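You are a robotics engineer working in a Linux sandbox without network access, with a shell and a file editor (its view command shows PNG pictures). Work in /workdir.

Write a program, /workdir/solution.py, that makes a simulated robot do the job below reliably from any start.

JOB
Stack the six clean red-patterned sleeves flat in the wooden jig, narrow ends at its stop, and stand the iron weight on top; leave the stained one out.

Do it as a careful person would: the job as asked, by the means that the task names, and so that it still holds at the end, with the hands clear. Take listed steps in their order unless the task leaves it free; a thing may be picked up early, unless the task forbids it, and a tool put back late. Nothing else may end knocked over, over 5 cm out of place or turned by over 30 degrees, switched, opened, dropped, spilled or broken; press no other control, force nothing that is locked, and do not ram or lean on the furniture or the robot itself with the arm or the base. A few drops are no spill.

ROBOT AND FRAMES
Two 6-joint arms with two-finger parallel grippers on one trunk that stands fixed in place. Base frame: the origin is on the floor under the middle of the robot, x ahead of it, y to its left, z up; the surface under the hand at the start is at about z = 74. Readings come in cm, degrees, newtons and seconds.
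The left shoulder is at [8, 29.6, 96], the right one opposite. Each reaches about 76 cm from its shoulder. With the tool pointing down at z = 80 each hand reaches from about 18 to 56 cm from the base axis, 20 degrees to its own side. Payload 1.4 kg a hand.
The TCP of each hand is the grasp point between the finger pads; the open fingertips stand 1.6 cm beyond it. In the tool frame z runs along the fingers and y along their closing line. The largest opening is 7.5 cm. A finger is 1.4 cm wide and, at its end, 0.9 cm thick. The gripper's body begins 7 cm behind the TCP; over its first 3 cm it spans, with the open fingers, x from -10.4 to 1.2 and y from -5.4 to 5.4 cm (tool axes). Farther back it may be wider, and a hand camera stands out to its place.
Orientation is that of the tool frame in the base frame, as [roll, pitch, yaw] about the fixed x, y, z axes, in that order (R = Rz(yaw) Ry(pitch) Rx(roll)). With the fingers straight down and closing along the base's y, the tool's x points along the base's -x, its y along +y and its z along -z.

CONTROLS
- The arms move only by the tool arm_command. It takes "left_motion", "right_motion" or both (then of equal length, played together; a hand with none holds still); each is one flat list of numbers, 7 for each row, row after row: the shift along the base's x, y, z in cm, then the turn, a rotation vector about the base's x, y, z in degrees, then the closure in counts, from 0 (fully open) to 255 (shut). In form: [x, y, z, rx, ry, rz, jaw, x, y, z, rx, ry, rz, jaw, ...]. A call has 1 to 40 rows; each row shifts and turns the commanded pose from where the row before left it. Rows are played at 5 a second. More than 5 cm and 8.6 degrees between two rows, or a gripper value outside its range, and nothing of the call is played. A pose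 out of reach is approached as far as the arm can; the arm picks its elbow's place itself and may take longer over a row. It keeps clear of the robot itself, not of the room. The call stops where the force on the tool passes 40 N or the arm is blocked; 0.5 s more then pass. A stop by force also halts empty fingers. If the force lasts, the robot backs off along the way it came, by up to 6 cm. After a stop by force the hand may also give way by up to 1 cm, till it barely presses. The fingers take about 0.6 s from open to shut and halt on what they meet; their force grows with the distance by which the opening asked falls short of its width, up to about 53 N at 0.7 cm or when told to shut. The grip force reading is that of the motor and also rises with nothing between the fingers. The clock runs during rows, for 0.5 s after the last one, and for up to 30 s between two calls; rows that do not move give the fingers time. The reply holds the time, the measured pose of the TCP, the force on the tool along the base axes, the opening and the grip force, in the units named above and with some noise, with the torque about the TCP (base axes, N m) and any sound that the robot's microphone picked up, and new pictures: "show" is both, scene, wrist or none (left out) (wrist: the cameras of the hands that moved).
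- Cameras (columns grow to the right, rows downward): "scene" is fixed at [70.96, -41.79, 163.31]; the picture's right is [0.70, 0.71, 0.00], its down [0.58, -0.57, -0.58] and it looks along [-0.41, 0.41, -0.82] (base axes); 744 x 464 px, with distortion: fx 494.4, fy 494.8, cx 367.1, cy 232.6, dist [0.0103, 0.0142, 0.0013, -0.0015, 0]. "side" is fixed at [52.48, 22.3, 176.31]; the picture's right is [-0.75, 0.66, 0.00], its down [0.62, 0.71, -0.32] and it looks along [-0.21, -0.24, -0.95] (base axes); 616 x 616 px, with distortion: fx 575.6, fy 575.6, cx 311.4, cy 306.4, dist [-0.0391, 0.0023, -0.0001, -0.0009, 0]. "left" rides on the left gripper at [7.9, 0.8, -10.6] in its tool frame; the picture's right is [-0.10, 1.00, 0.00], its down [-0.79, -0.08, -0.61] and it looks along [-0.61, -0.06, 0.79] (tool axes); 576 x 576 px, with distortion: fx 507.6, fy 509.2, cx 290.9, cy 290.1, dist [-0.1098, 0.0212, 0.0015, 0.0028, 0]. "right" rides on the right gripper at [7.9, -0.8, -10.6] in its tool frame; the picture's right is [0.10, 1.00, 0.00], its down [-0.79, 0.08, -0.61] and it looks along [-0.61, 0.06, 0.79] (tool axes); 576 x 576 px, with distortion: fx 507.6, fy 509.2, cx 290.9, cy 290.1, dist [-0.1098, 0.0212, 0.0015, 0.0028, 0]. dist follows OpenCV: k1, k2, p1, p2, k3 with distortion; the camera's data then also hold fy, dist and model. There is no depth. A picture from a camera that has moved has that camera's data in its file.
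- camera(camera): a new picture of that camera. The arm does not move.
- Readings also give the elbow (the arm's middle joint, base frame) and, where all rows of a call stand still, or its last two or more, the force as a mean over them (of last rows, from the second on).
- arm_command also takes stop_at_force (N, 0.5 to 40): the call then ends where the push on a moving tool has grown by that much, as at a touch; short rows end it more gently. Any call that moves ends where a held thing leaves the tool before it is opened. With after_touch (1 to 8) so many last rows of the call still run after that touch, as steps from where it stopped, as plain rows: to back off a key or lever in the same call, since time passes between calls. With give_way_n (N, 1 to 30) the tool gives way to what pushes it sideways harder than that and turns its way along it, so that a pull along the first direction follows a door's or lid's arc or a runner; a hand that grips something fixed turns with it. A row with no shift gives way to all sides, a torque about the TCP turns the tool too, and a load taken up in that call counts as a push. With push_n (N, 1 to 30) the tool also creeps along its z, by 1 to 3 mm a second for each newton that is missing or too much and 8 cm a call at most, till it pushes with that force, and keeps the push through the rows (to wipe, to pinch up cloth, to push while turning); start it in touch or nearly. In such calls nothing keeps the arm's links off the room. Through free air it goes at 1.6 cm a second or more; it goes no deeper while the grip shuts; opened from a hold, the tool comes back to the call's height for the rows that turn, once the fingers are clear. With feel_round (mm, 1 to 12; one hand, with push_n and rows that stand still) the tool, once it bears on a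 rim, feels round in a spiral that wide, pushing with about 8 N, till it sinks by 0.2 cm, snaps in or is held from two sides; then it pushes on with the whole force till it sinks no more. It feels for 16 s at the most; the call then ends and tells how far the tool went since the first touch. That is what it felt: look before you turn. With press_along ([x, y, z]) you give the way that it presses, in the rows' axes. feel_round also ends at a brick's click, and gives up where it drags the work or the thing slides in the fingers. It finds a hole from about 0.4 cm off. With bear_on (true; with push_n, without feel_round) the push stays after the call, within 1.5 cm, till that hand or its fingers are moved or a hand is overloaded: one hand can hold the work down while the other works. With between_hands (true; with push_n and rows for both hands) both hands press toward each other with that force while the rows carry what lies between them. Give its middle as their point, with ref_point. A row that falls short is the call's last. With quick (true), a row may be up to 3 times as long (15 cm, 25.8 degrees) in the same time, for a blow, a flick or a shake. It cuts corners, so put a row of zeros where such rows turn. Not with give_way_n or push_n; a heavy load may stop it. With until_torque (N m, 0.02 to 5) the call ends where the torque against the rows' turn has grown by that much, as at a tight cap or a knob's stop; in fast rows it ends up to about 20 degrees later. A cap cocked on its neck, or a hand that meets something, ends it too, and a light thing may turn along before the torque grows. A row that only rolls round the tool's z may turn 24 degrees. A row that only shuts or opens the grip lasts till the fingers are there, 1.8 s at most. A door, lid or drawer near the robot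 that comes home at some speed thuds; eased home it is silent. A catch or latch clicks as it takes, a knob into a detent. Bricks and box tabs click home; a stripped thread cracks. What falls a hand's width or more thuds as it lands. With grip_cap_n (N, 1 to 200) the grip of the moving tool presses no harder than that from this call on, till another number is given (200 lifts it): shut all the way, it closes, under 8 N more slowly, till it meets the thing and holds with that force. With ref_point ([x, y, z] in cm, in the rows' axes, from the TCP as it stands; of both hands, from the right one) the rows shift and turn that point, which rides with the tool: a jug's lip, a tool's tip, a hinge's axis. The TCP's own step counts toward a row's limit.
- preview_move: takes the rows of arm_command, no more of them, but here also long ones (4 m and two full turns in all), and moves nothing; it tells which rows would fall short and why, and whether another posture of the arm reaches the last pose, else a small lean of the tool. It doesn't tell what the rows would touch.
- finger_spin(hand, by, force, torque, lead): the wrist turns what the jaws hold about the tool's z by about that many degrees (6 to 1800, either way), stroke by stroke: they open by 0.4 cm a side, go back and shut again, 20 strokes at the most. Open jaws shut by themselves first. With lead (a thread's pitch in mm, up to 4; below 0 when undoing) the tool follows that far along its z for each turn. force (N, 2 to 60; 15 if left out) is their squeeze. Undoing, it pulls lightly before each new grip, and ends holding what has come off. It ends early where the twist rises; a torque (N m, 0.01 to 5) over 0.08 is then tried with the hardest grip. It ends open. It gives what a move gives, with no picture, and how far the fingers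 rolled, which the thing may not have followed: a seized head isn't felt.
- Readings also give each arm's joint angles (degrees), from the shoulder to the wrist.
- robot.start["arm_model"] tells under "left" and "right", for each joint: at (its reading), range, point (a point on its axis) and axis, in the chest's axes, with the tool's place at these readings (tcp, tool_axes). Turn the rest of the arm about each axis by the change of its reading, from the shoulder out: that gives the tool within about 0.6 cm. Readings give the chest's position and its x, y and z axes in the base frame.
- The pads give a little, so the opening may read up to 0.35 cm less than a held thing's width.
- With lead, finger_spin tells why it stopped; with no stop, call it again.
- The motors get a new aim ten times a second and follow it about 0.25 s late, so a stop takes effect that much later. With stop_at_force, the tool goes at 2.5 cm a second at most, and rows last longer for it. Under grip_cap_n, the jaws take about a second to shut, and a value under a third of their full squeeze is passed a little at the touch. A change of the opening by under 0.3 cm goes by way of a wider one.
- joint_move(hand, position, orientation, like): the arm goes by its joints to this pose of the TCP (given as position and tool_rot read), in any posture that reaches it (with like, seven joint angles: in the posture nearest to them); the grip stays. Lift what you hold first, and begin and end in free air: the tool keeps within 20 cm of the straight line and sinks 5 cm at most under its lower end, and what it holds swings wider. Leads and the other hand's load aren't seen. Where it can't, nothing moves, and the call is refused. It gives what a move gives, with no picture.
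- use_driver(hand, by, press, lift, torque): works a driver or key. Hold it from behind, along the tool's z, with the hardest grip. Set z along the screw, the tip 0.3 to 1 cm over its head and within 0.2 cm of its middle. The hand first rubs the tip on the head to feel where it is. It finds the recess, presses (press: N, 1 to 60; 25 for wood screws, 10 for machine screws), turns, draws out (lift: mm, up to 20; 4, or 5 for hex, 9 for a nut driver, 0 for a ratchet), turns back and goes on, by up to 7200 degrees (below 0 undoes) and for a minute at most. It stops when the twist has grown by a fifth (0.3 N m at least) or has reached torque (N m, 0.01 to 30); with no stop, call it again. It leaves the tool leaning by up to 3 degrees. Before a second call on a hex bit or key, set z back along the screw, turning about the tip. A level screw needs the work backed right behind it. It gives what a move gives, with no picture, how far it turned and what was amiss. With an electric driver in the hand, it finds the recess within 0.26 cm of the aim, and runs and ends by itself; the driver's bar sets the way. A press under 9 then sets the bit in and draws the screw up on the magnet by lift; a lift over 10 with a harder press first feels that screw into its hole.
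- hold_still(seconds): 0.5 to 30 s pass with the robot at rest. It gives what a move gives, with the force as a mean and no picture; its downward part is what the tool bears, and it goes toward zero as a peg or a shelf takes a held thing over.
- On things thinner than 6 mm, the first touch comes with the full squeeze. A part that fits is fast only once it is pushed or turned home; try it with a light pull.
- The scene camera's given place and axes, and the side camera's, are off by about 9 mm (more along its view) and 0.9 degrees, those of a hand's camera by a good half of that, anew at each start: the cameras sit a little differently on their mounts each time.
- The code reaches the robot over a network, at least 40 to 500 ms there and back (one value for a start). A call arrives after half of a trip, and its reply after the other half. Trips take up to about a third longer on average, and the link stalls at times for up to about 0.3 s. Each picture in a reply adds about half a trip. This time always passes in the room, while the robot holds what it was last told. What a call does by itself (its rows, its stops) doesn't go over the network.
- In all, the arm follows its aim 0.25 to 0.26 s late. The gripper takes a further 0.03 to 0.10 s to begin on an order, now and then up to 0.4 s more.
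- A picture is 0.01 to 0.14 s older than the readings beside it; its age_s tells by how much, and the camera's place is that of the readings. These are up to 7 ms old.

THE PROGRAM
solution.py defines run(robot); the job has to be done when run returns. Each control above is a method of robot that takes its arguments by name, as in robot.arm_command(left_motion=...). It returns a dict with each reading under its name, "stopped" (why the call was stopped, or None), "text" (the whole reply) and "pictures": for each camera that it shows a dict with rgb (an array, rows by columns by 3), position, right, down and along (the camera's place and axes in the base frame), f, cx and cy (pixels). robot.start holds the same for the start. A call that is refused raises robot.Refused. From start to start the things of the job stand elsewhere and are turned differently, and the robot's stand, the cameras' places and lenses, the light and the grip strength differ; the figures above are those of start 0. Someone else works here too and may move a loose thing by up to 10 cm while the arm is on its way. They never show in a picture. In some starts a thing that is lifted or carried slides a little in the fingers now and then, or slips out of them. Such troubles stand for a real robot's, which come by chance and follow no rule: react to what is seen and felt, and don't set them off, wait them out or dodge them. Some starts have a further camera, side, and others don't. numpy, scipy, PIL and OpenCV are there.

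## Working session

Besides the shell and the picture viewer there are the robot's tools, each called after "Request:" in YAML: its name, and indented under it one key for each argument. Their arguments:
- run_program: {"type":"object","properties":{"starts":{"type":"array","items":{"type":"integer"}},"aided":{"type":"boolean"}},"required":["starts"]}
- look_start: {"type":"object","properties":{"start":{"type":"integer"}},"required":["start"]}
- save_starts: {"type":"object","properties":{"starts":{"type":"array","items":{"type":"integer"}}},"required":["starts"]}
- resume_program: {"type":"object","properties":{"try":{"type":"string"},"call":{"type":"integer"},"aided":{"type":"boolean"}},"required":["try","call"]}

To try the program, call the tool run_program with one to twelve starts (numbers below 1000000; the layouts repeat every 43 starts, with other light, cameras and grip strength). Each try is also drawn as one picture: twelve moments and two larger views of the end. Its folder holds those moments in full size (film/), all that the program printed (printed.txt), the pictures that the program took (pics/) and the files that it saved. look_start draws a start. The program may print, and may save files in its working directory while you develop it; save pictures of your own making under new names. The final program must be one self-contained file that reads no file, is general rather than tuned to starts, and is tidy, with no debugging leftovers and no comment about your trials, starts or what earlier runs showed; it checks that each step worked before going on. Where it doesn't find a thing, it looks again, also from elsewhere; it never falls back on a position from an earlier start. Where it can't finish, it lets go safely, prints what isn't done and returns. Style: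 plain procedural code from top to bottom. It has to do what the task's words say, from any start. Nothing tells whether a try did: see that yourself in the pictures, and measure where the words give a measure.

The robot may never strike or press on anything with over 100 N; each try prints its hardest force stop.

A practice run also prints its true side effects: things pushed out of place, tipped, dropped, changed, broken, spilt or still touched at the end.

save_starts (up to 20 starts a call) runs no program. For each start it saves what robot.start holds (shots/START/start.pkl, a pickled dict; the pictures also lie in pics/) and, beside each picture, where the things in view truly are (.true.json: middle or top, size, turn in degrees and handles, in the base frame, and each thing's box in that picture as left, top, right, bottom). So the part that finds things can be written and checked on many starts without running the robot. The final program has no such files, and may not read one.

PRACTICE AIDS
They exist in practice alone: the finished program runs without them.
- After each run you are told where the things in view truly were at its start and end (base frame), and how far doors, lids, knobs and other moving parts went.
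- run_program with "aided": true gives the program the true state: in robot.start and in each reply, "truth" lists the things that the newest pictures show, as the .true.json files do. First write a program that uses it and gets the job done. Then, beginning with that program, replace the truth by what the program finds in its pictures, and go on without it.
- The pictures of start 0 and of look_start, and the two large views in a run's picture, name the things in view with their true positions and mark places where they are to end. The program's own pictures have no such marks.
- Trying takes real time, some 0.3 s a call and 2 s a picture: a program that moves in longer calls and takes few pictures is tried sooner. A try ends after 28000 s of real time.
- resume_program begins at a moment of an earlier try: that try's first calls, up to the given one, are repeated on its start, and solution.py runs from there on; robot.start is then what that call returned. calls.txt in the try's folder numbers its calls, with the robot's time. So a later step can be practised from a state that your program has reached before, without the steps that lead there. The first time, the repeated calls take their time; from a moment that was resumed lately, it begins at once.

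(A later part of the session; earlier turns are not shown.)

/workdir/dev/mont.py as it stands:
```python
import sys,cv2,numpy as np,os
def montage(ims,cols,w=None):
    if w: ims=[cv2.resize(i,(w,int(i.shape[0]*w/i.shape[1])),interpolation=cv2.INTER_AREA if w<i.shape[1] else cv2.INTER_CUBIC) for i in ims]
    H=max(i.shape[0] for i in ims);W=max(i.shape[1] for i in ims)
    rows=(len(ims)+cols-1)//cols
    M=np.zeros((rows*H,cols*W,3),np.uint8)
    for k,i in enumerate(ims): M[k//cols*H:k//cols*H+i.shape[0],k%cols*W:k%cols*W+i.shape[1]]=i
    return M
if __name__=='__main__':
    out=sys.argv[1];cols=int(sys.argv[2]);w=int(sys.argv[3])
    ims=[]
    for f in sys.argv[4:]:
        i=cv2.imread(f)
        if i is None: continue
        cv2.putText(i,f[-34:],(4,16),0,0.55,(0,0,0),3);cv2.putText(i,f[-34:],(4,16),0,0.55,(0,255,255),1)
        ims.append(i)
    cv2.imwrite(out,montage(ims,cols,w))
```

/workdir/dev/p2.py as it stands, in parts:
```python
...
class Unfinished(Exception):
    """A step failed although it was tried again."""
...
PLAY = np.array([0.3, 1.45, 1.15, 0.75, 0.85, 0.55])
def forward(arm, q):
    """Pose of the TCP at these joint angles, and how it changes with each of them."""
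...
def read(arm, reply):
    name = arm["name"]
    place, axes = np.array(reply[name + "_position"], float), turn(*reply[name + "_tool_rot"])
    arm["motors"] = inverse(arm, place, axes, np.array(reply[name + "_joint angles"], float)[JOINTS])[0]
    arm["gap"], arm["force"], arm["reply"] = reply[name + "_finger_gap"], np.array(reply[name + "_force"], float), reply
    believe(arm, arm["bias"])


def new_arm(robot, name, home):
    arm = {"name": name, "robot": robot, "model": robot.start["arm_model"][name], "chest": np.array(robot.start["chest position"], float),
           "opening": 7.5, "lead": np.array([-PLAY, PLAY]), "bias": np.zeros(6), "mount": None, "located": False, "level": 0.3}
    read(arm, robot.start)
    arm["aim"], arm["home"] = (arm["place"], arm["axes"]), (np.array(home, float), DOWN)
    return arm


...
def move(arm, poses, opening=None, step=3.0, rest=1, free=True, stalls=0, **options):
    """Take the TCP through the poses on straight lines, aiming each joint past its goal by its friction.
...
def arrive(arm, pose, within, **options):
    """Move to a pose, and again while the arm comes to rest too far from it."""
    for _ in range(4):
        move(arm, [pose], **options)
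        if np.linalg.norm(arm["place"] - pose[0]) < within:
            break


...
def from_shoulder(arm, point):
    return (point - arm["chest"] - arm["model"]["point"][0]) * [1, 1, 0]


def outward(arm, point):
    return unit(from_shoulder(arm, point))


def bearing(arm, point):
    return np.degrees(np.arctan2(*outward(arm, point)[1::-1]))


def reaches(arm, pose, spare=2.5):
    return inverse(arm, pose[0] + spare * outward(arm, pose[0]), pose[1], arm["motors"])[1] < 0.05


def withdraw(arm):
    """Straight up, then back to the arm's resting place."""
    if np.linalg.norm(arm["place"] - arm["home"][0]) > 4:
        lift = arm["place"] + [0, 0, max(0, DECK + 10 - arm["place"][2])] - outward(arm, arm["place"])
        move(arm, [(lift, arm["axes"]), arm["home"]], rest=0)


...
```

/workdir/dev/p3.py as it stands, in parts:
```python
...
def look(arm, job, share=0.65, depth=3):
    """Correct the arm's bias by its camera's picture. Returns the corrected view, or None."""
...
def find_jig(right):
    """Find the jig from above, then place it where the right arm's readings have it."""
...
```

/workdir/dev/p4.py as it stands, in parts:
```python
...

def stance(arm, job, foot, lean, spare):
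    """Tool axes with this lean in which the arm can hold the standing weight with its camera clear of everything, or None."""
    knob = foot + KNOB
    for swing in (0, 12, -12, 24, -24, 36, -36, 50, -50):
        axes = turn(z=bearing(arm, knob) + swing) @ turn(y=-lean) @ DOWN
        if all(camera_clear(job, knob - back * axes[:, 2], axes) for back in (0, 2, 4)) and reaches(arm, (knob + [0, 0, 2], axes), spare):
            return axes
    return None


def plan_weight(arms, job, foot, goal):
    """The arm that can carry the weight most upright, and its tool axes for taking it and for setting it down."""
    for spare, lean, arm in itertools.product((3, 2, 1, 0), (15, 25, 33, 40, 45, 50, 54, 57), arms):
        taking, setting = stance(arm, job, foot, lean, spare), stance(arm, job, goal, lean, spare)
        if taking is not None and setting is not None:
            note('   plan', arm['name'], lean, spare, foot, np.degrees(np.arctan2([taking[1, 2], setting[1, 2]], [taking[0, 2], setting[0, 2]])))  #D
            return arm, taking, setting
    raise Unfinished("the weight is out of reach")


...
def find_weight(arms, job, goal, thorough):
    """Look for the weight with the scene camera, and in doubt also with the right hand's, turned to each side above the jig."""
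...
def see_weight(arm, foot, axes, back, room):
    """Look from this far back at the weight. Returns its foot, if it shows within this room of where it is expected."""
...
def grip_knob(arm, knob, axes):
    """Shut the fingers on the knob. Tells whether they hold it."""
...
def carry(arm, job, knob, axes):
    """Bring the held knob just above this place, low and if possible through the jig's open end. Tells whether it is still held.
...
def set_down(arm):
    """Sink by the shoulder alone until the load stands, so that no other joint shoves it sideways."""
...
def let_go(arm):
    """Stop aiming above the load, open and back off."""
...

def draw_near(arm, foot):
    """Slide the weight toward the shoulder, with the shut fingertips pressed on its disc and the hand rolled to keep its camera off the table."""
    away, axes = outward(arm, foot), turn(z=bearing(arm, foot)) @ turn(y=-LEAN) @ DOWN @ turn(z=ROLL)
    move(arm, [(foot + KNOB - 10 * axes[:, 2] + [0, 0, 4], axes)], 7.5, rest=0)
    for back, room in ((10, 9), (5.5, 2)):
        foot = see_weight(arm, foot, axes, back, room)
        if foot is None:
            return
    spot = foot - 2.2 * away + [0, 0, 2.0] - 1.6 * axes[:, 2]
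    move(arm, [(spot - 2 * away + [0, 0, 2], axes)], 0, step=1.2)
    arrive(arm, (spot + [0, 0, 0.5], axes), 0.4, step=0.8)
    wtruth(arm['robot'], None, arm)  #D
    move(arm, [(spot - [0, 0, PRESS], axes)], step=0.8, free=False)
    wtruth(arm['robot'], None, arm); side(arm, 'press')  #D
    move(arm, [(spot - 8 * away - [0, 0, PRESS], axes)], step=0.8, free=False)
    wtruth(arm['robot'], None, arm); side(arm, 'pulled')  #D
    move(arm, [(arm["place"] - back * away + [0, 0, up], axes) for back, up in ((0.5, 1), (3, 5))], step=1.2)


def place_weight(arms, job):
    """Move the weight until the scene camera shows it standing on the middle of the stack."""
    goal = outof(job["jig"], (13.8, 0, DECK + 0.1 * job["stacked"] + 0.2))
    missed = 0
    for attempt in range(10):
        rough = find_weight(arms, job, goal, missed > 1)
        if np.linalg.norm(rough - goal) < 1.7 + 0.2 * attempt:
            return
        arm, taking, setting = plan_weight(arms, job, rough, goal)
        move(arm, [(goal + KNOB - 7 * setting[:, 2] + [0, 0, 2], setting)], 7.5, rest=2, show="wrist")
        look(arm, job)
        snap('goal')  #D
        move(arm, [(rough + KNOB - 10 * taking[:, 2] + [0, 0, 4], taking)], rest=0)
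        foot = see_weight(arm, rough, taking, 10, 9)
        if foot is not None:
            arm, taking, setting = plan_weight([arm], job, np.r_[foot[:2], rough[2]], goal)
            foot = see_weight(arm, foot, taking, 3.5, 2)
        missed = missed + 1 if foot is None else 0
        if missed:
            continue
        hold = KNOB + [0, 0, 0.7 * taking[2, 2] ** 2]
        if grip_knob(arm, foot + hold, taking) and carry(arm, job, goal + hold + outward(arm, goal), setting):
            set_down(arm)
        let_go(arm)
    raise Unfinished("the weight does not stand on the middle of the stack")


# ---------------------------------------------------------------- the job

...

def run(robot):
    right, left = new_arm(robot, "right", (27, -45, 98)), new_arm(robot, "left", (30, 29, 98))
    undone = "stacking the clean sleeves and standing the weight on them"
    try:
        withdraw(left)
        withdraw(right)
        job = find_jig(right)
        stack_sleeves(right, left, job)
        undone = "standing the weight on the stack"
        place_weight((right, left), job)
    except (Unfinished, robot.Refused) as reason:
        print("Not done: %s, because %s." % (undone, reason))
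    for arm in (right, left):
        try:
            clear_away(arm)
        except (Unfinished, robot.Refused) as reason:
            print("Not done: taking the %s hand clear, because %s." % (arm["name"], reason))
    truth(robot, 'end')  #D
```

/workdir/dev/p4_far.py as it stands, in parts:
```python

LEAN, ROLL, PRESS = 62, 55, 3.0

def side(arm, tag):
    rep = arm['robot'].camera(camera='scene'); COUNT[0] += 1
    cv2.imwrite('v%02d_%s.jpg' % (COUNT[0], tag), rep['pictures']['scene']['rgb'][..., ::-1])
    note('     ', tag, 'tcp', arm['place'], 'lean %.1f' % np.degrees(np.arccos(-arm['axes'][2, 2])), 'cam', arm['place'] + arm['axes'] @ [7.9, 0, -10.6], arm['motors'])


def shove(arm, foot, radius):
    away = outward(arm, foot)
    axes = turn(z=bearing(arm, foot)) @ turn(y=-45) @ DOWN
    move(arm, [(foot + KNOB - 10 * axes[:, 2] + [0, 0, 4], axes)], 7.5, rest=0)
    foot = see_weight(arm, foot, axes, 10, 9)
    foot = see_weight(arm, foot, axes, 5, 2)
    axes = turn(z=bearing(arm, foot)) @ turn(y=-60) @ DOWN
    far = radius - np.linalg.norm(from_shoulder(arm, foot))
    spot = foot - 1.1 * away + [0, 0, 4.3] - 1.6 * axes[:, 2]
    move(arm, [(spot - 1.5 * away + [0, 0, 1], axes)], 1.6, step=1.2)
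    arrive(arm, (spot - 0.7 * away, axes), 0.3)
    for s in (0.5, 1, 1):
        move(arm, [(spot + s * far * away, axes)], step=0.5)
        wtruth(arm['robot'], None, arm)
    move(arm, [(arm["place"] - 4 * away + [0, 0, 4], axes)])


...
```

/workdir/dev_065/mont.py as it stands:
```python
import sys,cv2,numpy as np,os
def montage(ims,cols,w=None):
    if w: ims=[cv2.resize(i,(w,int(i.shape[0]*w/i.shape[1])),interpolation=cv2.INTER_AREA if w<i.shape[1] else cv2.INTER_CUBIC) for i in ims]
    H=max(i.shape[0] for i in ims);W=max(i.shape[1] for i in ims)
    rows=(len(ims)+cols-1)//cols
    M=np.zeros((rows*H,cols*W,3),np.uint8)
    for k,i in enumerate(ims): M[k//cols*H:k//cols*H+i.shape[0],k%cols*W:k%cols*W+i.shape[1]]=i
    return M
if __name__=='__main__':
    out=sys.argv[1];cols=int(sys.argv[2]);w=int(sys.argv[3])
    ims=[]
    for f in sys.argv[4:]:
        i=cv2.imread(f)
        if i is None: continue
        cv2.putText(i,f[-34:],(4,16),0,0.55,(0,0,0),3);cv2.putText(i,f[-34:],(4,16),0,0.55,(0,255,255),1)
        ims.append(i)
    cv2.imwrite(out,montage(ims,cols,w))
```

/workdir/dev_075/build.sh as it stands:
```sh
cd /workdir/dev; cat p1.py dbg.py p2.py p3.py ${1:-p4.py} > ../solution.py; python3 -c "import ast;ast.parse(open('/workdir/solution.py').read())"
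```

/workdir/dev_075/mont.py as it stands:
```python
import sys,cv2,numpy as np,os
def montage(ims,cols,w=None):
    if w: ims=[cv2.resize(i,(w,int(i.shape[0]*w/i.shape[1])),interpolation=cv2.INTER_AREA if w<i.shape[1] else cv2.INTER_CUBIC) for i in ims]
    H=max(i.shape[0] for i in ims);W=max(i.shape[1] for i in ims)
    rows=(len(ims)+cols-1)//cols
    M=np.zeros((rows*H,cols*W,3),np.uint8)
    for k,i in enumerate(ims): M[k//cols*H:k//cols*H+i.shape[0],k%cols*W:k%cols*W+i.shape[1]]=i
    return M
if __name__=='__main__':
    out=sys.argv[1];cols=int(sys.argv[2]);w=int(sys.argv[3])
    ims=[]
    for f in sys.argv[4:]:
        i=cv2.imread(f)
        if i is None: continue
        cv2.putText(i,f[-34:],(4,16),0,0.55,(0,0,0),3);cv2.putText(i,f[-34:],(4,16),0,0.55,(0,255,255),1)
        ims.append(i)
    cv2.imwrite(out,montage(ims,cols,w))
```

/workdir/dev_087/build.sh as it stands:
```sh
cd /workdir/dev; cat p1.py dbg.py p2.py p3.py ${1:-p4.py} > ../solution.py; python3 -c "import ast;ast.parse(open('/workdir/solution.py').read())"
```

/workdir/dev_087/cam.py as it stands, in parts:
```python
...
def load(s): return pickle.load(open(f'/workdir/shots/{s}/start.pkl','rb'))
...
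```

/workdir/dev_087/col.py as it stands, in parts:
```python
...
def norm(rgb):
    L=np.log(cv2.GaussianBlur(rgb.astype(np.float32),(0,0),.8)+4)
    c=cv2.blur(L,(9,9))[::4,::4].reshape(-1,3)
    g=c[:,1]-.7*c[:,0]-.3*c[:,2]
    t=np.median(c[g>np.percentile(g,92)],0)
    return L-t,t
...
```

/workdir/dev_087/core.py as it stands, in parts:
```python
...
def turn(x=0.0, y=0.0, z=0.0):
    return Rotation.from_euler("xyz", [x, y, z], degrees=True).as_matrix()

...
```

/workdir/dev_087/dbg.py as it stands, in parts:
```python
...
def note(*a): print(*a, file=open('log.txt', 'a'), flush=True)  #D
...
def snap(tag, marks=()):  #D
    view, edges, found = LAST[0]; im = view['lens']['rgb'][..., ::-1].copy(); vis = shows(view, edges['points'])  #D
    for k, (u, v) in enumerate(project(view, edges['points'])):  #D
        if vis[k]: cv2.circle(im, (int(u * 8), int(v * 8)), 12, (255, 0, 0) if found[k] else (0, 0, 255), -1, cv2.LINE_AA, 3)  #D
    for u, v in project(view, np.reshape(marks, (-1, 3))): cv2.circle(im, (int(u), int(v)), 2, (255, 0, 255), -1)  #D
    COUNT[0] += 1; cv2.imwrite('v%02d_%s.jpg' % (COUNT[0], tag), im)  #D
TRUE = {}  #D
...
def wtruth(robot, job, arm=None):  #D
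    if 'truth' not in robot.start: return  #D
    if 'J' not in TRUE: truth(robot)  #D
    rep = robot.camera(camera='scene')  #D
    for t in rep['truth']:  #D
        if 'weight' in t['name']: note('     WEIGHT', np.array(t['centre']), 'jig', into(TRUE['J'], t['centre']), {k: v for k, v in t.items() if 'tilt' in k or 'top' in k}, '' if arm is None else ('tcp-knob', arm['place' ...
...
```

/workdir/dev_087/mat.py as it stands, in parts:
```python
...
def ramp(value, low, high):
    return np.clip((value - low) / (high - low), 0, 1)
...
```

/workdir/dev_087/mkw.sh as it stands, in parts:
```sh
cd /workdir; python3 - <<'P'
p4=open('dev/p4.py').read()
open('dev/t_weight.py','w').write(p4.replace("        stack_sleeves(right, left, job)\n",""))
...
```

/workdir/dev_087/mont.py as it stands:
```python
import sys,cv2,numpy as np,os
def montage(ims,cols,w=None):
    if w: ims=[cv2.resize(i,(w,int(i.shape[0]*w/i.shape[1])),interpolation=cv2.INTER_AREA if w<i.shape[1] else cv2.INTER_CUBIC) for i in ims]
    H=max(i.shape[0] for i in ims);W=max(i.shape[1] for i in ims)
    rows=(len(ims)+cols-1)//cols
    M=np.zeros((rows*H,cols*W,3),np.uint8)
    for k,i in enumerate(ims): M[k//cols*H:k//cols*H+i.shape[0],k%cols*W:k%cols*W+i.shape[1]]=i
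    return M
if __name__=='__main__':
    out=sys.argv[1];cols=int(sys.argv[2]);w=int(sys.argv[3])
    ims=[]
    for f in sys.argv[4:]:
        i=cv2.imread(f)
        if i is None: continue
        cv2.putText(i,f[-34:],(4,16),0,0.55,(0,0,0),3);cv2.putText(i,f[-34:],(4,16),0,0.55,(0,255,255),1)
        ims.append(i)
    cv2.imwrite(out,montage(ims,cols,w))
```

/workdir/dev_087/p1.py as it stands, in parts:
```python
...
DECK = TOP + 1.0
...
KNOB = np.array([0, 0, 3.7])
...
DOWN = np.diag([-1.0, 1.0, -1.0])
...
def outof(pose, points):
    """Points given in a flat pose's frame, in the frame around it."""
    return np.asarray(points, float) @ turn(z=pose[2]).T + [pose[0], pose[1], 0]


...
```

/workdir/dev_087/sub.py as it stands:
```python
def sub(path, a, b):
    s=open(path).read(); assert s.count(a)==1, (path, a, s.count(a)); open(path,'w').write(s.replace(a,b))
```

```bash
cd /workdir && cut -c1-220 runs/090_start5/log.txt | grep -v " cam \["; ls runs/090_start5; python3 dev/mont.py dev/a.png 2 744 runs/090_start5/v0[4-9]*.jpg
```

```text
  mv l t 1.6 err [-0.29 -0.13  0.11] [0.2 0.  1.2] F [ 3.2 -0.5  1.6] gap 7.49 
  mv r t 5.2 err [-0.52  0.1  -0.65] [0.1  1.11 0.1 ] F [-0.6 -0.8  2.7] gap 7.5 
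   dump 1
  mv r t 7.5 err [ 0.3  -0.11  0.1 ] [-0.25 -0.33 -0.11] F [-3.9  3.4  1.8] gap 2.06 
   dump 2
  mv r t 10.7 err [0.39 0.39 0.37] [ 0.71 -1.82 -0.09] F [ 5.1 -1.   2.6] gap 2.06 
   scene weight [ 72.94 -19.33  74.  ] 0.7837320897633524 [43.26  5.94 74.  ]
     TRUE  [-0.1 16.5 -0.6] z0.1 [ 0.5 23.5 -0.2] z0.1 s[ 0.2 30.5  0.6] z0.1 [-0.1 37.5 -0.4] z0.1 [ 0.5 44.5  0.2] z0.1 [ 0.2 51.5 -0.6] z0.1 [-0.1 58.5  0.6] z0.1
     WEIGHT [ 73.  -17.4  76.3] jig [43.15  7.1  76.3 ] {'tilt': 0, 'foot_top_z': [74.0, 78.6]} 
  mv r t 15.0 err [-0.56 -0.11  0.03] [-0.26  1.02  0.06] F [-9.9 -2.3 -1.5] gap 7.48 
  mv r t 16.6 err [ 0.08 -0.04  0.27] [-0.05  0.04 -0.13] F [2.5 0.1 3.3] gap 7.48 
   dump 3
   knob [0.7 3.5 0. ] 0.7 [1.79 3.36 0.64] 0.98
  mv r t 18.9 err [-0.11 -0.17  0.35] [-0.18 -0.51 -0.25] F [-13.6  -4.    1.5] gap 7.48 
   dump 4
   knob [-1.4  0.   0. ] 0.75 [-0.52  0.17 -0.05] 0.97
  mv r t 21.2 err [ 0.17 -0.06 -1.01] [-0.18  1.75  0.4 ] F [10.5  2.3 -3.2] gap 1.62 
  mv r t 22.2 err [ 0.13  0.17 -0.02] [-0.09  0.02  0.01] F [-12.3  -3.3   3.2] gap 1.62 
  mv r t 24.2 err [0.24 0.03 0.63] [ 0.15 -0.75 -0.  ] F [-15.3  -2.4   2.9] gap 1.62 
     WEIGHT [ 76.3 -16.7  76.3] jig [46.45  7.8  76.3 ] {'tilt': 0, 'foot_top_z': [74.0, 78.6]} ('tcp-knob', array([-1.97,  0.85,  2.63]))
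  mv r t 26.2 err [0.33 0.19 0.88] [ 0.32 -1.43  0.1 ] F [-11.3  -2.    4. ] gap 1.62 
     WEIGHT [ 78.2 -16.2  76.3] jig [48.35  8.3  76.3 ] {'tilt': 0, 'foot_top_z': [74.0, 78.6]} ('tcp-knob', array([-1.44,  0.88,  2.87]))
  mv r t 27.5 err [0.32 0.14 0.86] [ 0.3  -1.33 -0.  ] F [-4.1  0.4  4.3] gap 1.62 
     WEIGHT [ 78.2 -16.2  76.3] jig [48.35  8.3  76.3 ] {'tilt': 0, 'foot_top_z': [74.0, 78.6]} ('tcp-knob', array([-1.46,  0.83,  2.85]))
  mv r t 29.1 err [0.54 0.2  1.89] [ 0.43 -2.22  0.23] F [ 9.  1. -1.] gap 1.62 
  mv r t 33.8 err [0.11 0.35 0.46] [ 0.41  0.23 -0.87] F [ 0.4 -0.6 -3.9] gap 1.62 
   scene weight [ 77.84 -18.63  74.  ] 0.7533665451604046 [48.14  6.77 74.  ]
     WEIGHT [ 78.2 -16.2  76.3] jig [48.35  8.3  76.3 ] {'tilt': 0, 'foot_top_z': [74.0, 78.6]} 
  mv r t 38.4 err [-0.43 -0.12 -2.  ] [-0.75  2.65  0.91] F [-7.9 -0.6  0.6] gap 7.48 
  mv r t 40.0 err [-0.99 -0.3  -2.66] [-0.43  3.29 -0.3 ] F [ 0.6 -0.4  2.3] gap 7.48 
   RESYNC 2.86 []
   dump 5
   knob [2.8 2.8 0. ] 0.68 [0.66 3.28 1.91] 0.94
  mv r t 42.3 err [ 0.66 -0.1   0.81] [ 0.28 -0.97  0.03] F [-14.   -2.3   2.1] gap 7.48 
   dump 6
   knob [-2.1  0.7  0. ] 0.6 [ 0.31  0.56 -0.49] 0.95
  mv r t 44.2 err [-0.28 -0.28 -0.58] [-0.18  0.45  0.05] F [ 1.7 -1.   1.9] gap 0.03 
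  mv r t 45.9 err [ 0.06 -0.01  0.02] [-0.25 -0.    0.14] F [-13.9  -3.3   3.9] gap 0.03 
     WEIGHT [ 78.2 -16.2  76.3] jig [48.35  8.3  76.3 ] {'tilt': 0, 'foot_top_z': [74.0, 78.6]} ('tcp-knob', array([-2.9 ,  0.83,  0.99]))
  mv r t 47.8 err [1.39 0.18 3.13] [ 1.   -4.43 -0.15] F [-14.1  -2.    7.1] gap 0.03 
     WEIGHT [ 79.7 -15.9  76.3] jig [49.85  8.6  76.3 ] {'tilt': 0, 'foot_top_z': [74.0, 78.6]} ('tcp-knob', array([-3.07,  0.73,  0.61]))
  mv r t 51.7 err [ 1.18 -0.12  2.49] [ 0.33 -3.74 -0.95] F [ 9.4  1.2 -2.4] gap 0.03 
     WEIGHT [ 79.7 -15.9  76.3] jig [49.85  8.6  76.3 ] {'tilt': 0, 'foot_top_z': [74.0, 78.6]} ('tcp-knob', array([-11.19,  -0.83,  -0.04]))
  mv r t 54.0 err [0.32 0.08 1.11] [ 0.25 -0.9   0.17] F [ 7.1  1.4 -3.1] gap 0.03 
  mv r t 58.2 err [1.98 1.54 1.52] [ 4.95 -1.5  -1.83] F [ 0.7  1.1 -2.1] gap 0.03 
   RESYNC 2.93 ['right hand out of reach, approached as far as the arm can: row 18 (row 18: joint 4 at its end (1 is at the shoulder); short by 1.6 cm and 2.0 degrees)']
   scene weight [ 79.94 -17.93  74.  ] 0.7644176335966542 [50.22  7.52 74.  ]
     WEIGHT [ 79.7 -15.9  76.3] jig [49.85  8.6  76.3 ] {'tilt': 0, 'foot_top_z': [74.0, 78.6]} 
calls.txt
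d01.pkl
d02.pkl
d03.pkl
d04.pkl
d05.pkl
d06.pkl
film
film.png
log.txt
pics
printed.txt
solution.py
v01_weight.jpg
v02_weight.jpg
v03_weight.jpg
v04_weight.jpg
v05_weight.jpg
v06_weight.jpg
v07_press.jpg
v08_pulled.jpg
v09_weight.jpg
```

View /workdir/dev/a.png

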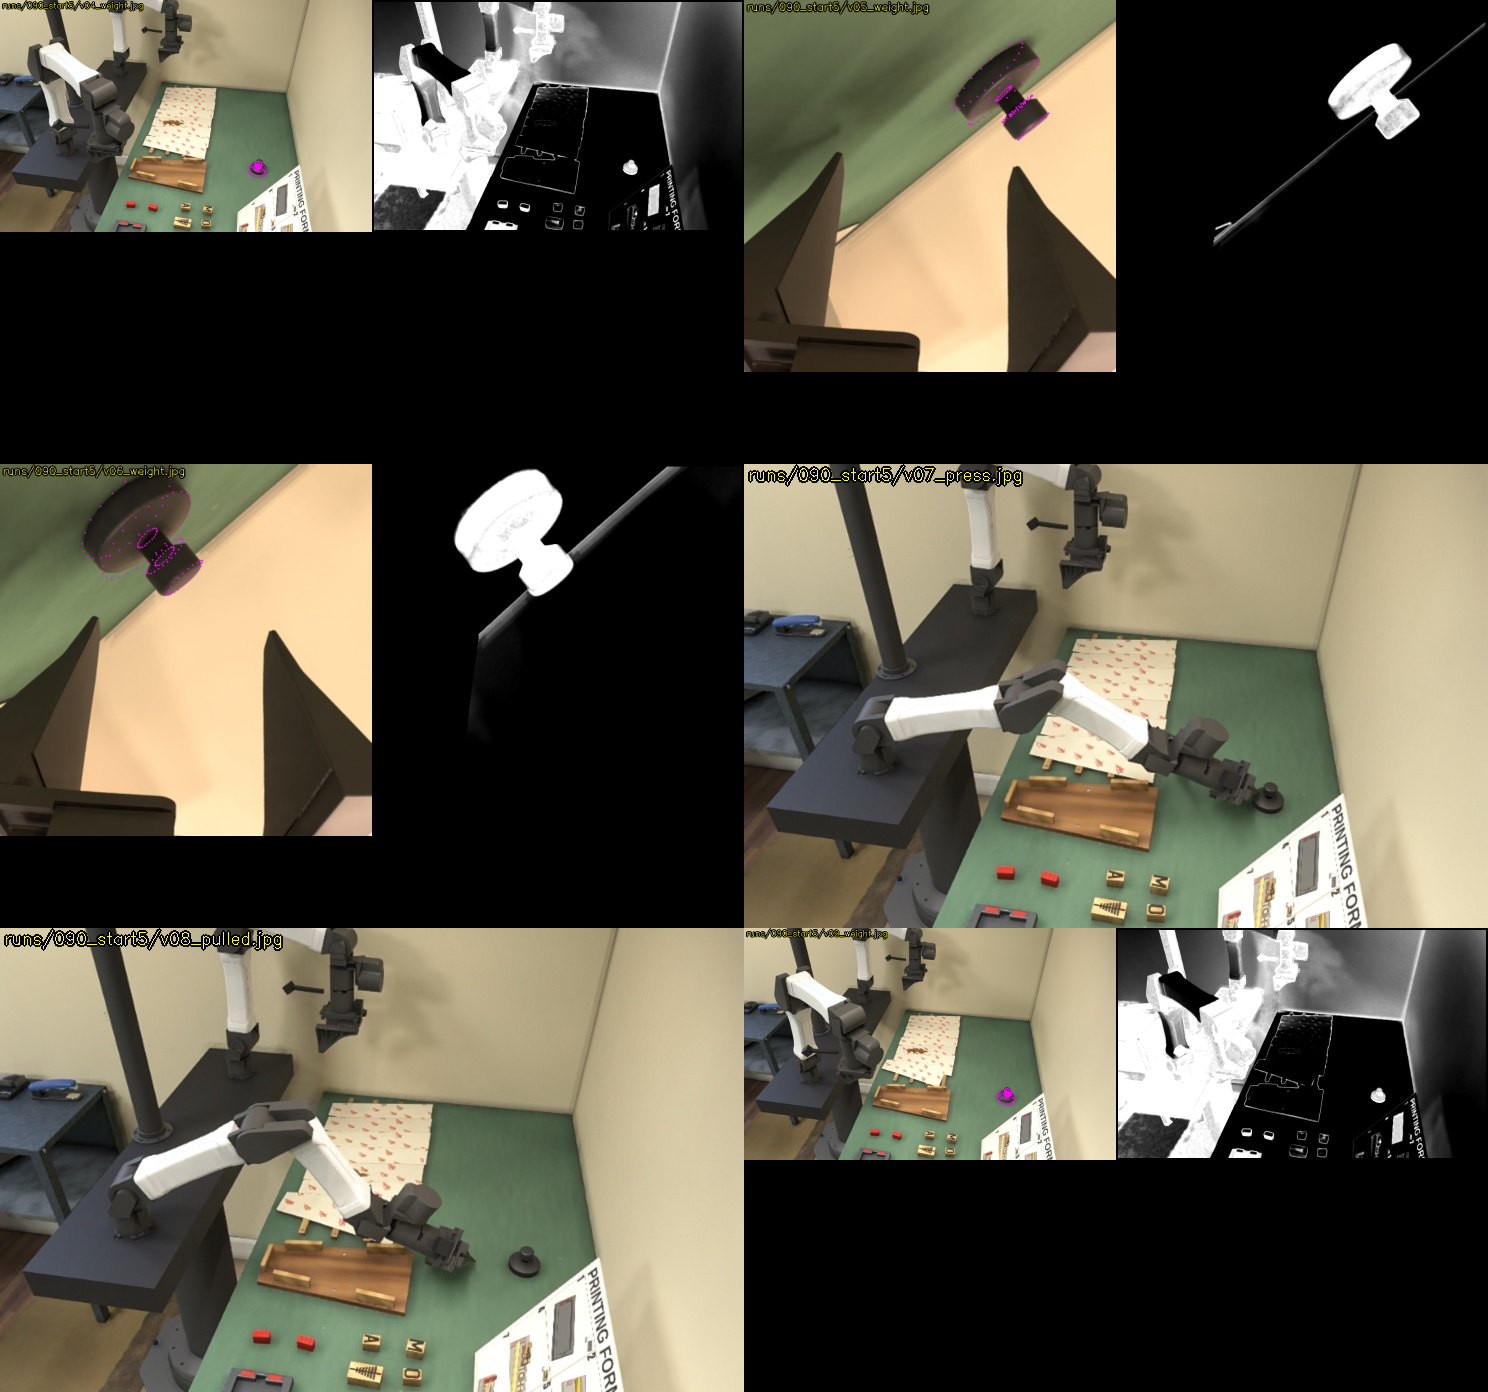

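```bash
cd /workdir && python3 - <<'E'
import re
s=open('dev/p4.py').read()
a=s.index('def draw_near'); b=s.index('def place_weight')
s=s[:a]+'''def draw_near(arm, foot):
    """Slide the weight toward the shoulder with the shut fingertips pressed on its knob, the hand rolled to keep its camera off the table."""
    away, axes = outward(arm, foot), turn(z=bearing(arm, foot)) @ turn(y=-LEAN) @ DOWN @ turn(z=ROLL)
    move(arm, [(foot + KNOB - 10 * axes[:, 2] + [0, 0, 7], axes)], 7.5, rest=0)
    for back, room in ((10, 9), (5, 2)):
        foot = see_weight(arm, foot, axes, back, room)
        if foot is None:
            return
    top = foot + [0, 0, 5.0] - 1.6 * axes[:, 2]
    move(arm, [(top - 2 * away + [0, 0, 1.5], axes)], 0, step=1.2)
    arrive(arm, (top + [0, 0, 1], axes), 0.4, step=0.8)
    wtruth(arm['robot'], None, arm)  #D
    move(arm, [(top - [0, 0, 0.7], axes)], step=0.8, free=False)
    wtruth(arm['robot'], None, arm); side(arm, 'touch')  #D
    lead, rates = arm["lead"], forward(arm, arm["motors"])[2][2]
    arm["lead"] = lead - PRESS * PLAY * rates / (PLAY @ rates ** 2)
    move(arm, [(top - back * away - [0, 0, 0.7], axes) for back in (0.3, 7)], step=0.8, free=False)
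    arm["lead"] = lead
    wtruth(arm['robot'], None, arm); side(arm, 'pulled')  #D
    move(arm, [(arm["place"] - back * away + [0, 0, up], axes) for back, up in ((0, 2), (3, 5))], step=1.2)


'''+s[b:]
open('dev/p4.py','w').write(s)
s=open('dev/p4_far.py').read()
s=s.replace('62, 55, 3.0','70, 60, 2.5')
s=s[:s.index('def run')]+'''def run(robot):
    import pickle
    right, left = new_arm(robot, "right", (27, -45, 98)), new_arm(robot, "left", (30, 29, 98))
    old, job = pickle.load(open('/workdir/runs/090_start5/d02.pkl', 'rb'))
    right["mount"], right["bias"], right["located"] = old["mount"], old["bias"], True
    TRUE['J'] = job["jig"]
    goal = outof(job["jig"], (13.8, 0, DECK))
    draw_near(right, find_weight((right, left), job, goal, False))
    find_weight((right, left), job, goal, False)
'''
open('dev/p4_far.py','w').write(s)
E
sh dev/build.sh "p4.py p4_far.py"; tail -5 runs/090_start5/calls.txt
```

```text
35 52.0 s camera
36 54.0 s arm_command
37 58.2 s arm_command
38 58.4 s camera
39 58.6 s camera
```

Request:
resume_program:
  try: "090_start5"
  call: 39
  aided: true

```text
start 5: the program ran to its end; ended at 82 s after 18 calls; force stops 0; side effects: none; picture: runs/091_start5/film.png
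truly, at the start (base frame, cm): red-patterned sleeve middle [43.4, 34.2, 75.0]; red-patterned sleeve middle [43.7, 26.9, 75.0]; red-patterned sleeve middle [44.0, 20.1, 75.0]; red-patterned sleeve middle [43.4, 12.9, 75.0]; red-patterned sleeve middle [44.0, -1.1, 75.0]; red-patterned sleeve middle [43.4, -8.2, 75.0]; round iron weight middle [73.0, -17.4, 76.3], turned -16.0 degrees; red locking key middle [33.5, -42.0, 75.0], turned -83.0 degrees; red locking key middle [41.5, -42.0, 75.0], turned -98.0 degrees; stained red-patterned sleeve middle [43.7, 6.1, 75.0]; steel printing frame middle [36.0, -59.5, 74.9], turned -90.0 degrees; spit picture block middle [52.8, -46.5, 75.2], turned -2.0 degrees; letter a block middle [52.8, -40.0, 75.2], turned -87.0 degrees; letter r block middle [52.8, -53.0, 75.2], turned -96.0 degrees; letter o block middle [60.5, -45.6, 75.2], turned -85.0 degrees; letter m block middle [60.5, -40.0, 75.2], turned -94.0 degrees
truly, at the end (base frame, cm): red-patterned sleeve middle [43.4, 34.2, 75.0]; red-patterned sleeve middle [43.7, 26.9, 75.0]; red-patterned sleeve middle [44.0, 20.1, 75.0]; red-patterned sleeve middle [43.4, 12.9, 75.0]; red-patterned sleeve middle [43.9, -1.0, 75.0]; red-patterned sleeve middle [40.5, -7.1, 75.0]; round iron weight middle [73.4, -16.7, 76.3], turned -8.0 degrees; red locking key middle [33.5, -42.0, 75.0], turned -83.0 degrees; red locking key middle [41.5, -42.0, 75.0], turned -98.0 degrees; steel printing frame middle [36.0, -59.5, 74.9], turned -90.0 degrees; spit picture block middle [52.8, -46.5, 75.2], turned -2.0 degrees; letter a block middle [52.8, -40.0, 75.2], turned -87.0 degrees; stained red-patterned sleeve middle [43.7, 6.1, 75.0]; letter r block middle [52.8, -53.0, 75.2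], turned -96.0 degrees; letter o block middle [60.5, -45.6, 75.2], turned -85.0 degrees; letter m block middle [60.5, -40.0, 75.2], turned -94.0 degrees
```

```bash
cd /workdir && r=$(ls -d runs/* | tail -1); cut -c1-220 $r/log.txt; python3 dev/mont.py dev/a.png 2 744 $r/v0[2-5]*.jpg
```

```text
   scene weight [ 79.24 -17.93  74.  ] 0.7768002505000593 [49.52  7.5  74.  ]
     WEIGHT [ 79.4 -15.9  76.3] jig [49.63  9.54 76.3 ] {'tilt': 0, 'foot_top_z': [74.0, 78.6]} 
  mv r t 62.9 err [-0.89 -0.03 -0.38] [-2.12  2.59  0.3 ] F [-7.9 -0.9  2. ] gap 7.49 
  mv r t 64.8 err [-0.49 -0.26  0.38] [-1.1   1.   -0.49] F [-7.  -0.1  3.3] gap 7.49 
   dump 1
   knob [0.7 2.1 0. ] 0.59 [0.39 2.05 0.82] 0.94
  mv r t 67.1 err [ 0.13 -0.41  0.26] [-0.68 -0.29 -1.29] F [-9.4 -2.2  4.4] gap 7.49 
   dump 2
   knob [-2.1  0.7  0. ] 0.51 [ 0.22  0.25 -0.24] 0.95
  mv r t 68.8 err [-0.09  0.14  0.43] [ 0.05 -0.38  0.52] F [-12.8  -1.9   3.9] gap 0.0 
  mv r t 70.2 err [-0.18 -0.06 -0.21] [ 0.15  0.23 -0.15] F [-15.6  -2.6   4.2] gap 0.0 
     WEIGHT [ 79.4 -15.9  76.3] jig [49.63  9.54 76.3 ] {'tilt': 0, 'foot_top_z': [74.0, 78.6]} ('tcp-knob', array([-1.22, -0.03,  3.21]))
  mv r t 71.5 err [ 0.31 -0.03  1.23] [ 0.17 -1.76 -0.09] F [-14.5  -2.4   5.6] gap 0.0 
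     WEIGHT [ 79.5 -15.9  76.3] jig [49.73  9.54 76.3 ] {'tilt': 0, 'foot_top_z': [74.0, 78.6]} ('tcp-knob', array([-0.83, -0.  ,  2.96]))
      touch tcp [ 78.67 -15.9   80.66] lean 71.8 cam [ 66.42 -10.97  80.21] [  7.7   84.48  37.91 -12.06  88.6   59.76]
  mv r t 74.8 err [ 0.57 -0.08  1.31] [ 0.39 -3.28 -0.19] F [ 8.7  1.7 -3. ] gap 0.0 
     WEIGHT [ 73.4 -16.7  76.3] jig [43.65  8.58 76.3 ] {'tilt': 0, 'foot_top_z': [74.0, 78.6]} ('tcp-knob', array([-1.37, -0.39,  3.03]))
      pulled tcp [ 72.03 -17.09  80.73] lean 73.3 cam [ 59.8  -12.13  79.98] [  7.41  67.22  76.95 -35.37  88.42  59.73]
  mv r t 77.5 err [0.3  0.18 0.9 ] [-0.18 -0.65  0.5 ] F [ 6.9  1.2 -2.8] gap 0.0 
  mv r t 81.7 err [0.56 0.04 0.44] [ 0.68 -1.86 -1.58] F [ 4.3 -2.   1.5] gap 0.0 
   scene weight [ 73.64 -18.63  74.  ] 0.7887467313349923 [43.94  6.66 74.  ]
     WEIGHT [ 73.4 -16.7  76.3] jig [43.65  8.58 76.3 ] {'tilt': 0, 'foot_top_z': [74.0, 78.6]} 
```

```bash
cd /workdir && python3 - <<'E'
import sys; sys.path.insert(0,'dev')
from sub import sub
sub('dev/p4.py','def stance(arm, job, foot, lean, spare):','def stance(arm, job, foot, lean):')
sub('dev/p4.py','reaches(arm, (knob + [0, 0, 2], axes), spare):','reaches(arm, (knob + [0, 0, 2], axes), 3):')
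sub('dev/p4.py','''    """The arm that can carry the weight most upright, and its tool axes for taking it and for setting it down."""
    for spare, lean, arm in itertools.product((3, 2, 1, 0), (15, 25, 33, 40, 45, 50, 54, 57), arms):
        taking, setting = stance(arm, job, foot, lean, spare), stance(arm, job, goal, lean, spare)
''','''    """The arm that can carry the weight most upright, and its tool axes for taking it and for setting it down; or None."""
    for lean, arm in itertools.product((15, 25, 33, 40, 45, 50), arms):
        taking, setting = stance(arm, job, foot, lean), stance(arm, job, goal, lean)
''')
sub('dev/p4.py',"arm['name'], lean, spare, foot,","arm['name'], lean, foot,")
sub('dev/p4.py','''            return arm, taking, setting
    raise Unfinished("the weight is out of reach")
''','''            return arm, taking, setting
    return None
''')
s=open('dev/p4.py').read()
a=s.index('def draw_near'); b=s.index('# ---------------------------------------------------------------- the job')
s=s[:a]+'''def draw_near(arms, foot):
    """Slide a distant weight toward the nearest shoulder, with the shut fingertips pressed on its knob. Tells whether it was seen.

    The hand leans far out for this, and is rolled to keep its camera off the table."""
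    arm = min(arms, key=lambda arm: np.linalg.norm(from_shoulder(arm, foot)))
    distance, away = np.linalg.norm(from_shoulder(arm, foot)), outward(arm, foot)
    if not 62 < distance < 78.5:
        raise Unfinished("the weight is out of reach")
    axes = turn(z=bearing(arm, foot)) @ turn(y=-48 - 27 * ramp(distance, 66, 75)) @ DOWN @ turn(z=60)
    note('   draw', arm['name'], distance)  #D
    move(arm, [(foot + KNOB - 10 * axes[:, 2] + [0, 0, 7], axes)], 7.5, rest=0)
    for back, room in ((10, 9), (5, 2)):
        foot = see_weight(arm, foot, axes, back, room)
        if foot is None:
            return False
    top = foot + [0, 0, 4.4] - 1.6 * axes[:, 2]
    move(arm, [(top - 2 * away + [0, 0, 2.2], axes)], 0, step=1.2)
    arrive(arm, (top + [0, 0, 1.7], axes), 0.4, step=0.8)
    wtruth(arm['robot'], None, arm)  #D
    move(arm, [(top, axes)], step=0.8, free=False)
    wtruth(arm['robot'], None, arm)  #D
    lead, rates = arm["lead"], forward(arm, arm["motors"])[2][2]
    arm["lead"] = lead - 2.5 * PLAY * rates / (PLAY @ rates ** 2)
    move(arm, [(top - back * away, axes) for back in (0.3, 6.5)], step=0.8, free=False)
    arm["lead"] = lead
    wtruth(arm['robot'], None, arm)  #D
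    move(arm, [(arm["place"] - back * away + [0, 0, up], axes) for back, up in ((0, 2), (3, 5))], step=1.2)
    return True


def fetch(arms, job, rough, goal):
    """Carry the weight from about this place to the goal, or draw it nearer if it stands too far off. Tells whether it was seen."""
    plan = plan_weight(arms, job, rough, goal)
    if plan is None:
        return draw_near(arms, rough)
    arm, taking, setting = plan
    move(arm, [(goal + KNOB - 7 * setting[:, 2] + [0, 0, 2], setting)], 7.5, rest=2, show="wrist")
    look(arm, job)
    snap('goal')  #D
    move(arm, [(rough + KNOB - 10 * taking[:, 2] + [0, 0, 4], taking)], rest=0)
    foot = see_weight(arm, rough, taking, 10, 9)
    if foot is None:
        return False
    plan = plan_weight([arm], job, np.r_[foot[:2], rough[2]], goal)
    if plan is None:
        return draw_near([arm], foot)
    arm, taking, setting = plan
    foot = see_weight(arm, foot, taking, 3.5, 2)
    if foot is None:
        return False
    hold = KNOB + [0, 0, 0.7 * taking[2, 2] ** 2]
    if grip_knob(arm, foot + hold, taking) and carry(arm, job, goal + hold + outward(arm, goal), setting):
        set_down(arm)
    let_go(arm)
    return True


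def place_weight(arms, job):
    """Move the weight until the scene camera shows it standing on the middle of the stack."""
    goal = outof(job["jig"], (13.8, 0, DECK + 0.1 * job["stacked"] + 0.2))
    missed = 0
    for attempt in range(12):
        rough = find_weight(arms, job, goal, missed > 1)
        if np.linalg.norm(rough - goal) < 1.7 + 0.15 * attempt:
            return
        missed = 0 if fetch(arms, job, rough, goal) else missed + 1
    raise Unfinished("the weight does not stand on the middle of the stack")


'''+s[b:]
open('dev/p4.py','w').write(s)
s=open('dev/p4_far.py').read()
s=s.replace('LEAN, ROLL, PRESS = 70, 60, 2.5','')
s=s.replace('''    axes = turn(z=bearing(arm, foot)) @ turn(y=-60) @ DOWN
''','''    axes = turn(z=bearing(arm, foot)) @ turn(y=-48 - 14 * ramp(radius, 69, 74)) @ DOWN
''').replace("turn(y=-45) @ DOWN\n","turn(y=-42) @ DOWN\n")
s=s[:s.index('def run')]+'''def run(robot):
    right, left = new_arm(robot, "right", (27, -45, 98)), new_arm(robot, "left", (30, 29, 98))
    withdraw(left); withdraw(right)
    job = find_jig(right)
    goal = outof(job["jig"], (13.8, 0, DECK))
    foot = find_weight((right, left), job, goal, False)
    arm = min((right, left), key=lambda arm: np.linalg.norm(from_shoulder(arm, foot)))
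    radius = min(np.linalg.norm(from_shoulder(arm, foot)) + 10, 76)
    if int(robot.start['left_position'][0] * 100) % 4: shove(arm, foot, radius)
    note('SHOVED', radius)
    place_weight((right, left), job)
'''
open('dev/p4_far.py','w').write(s)
E
sh dev/build.sh "p4.py p4_far.py"
```

```text
(no output)
```

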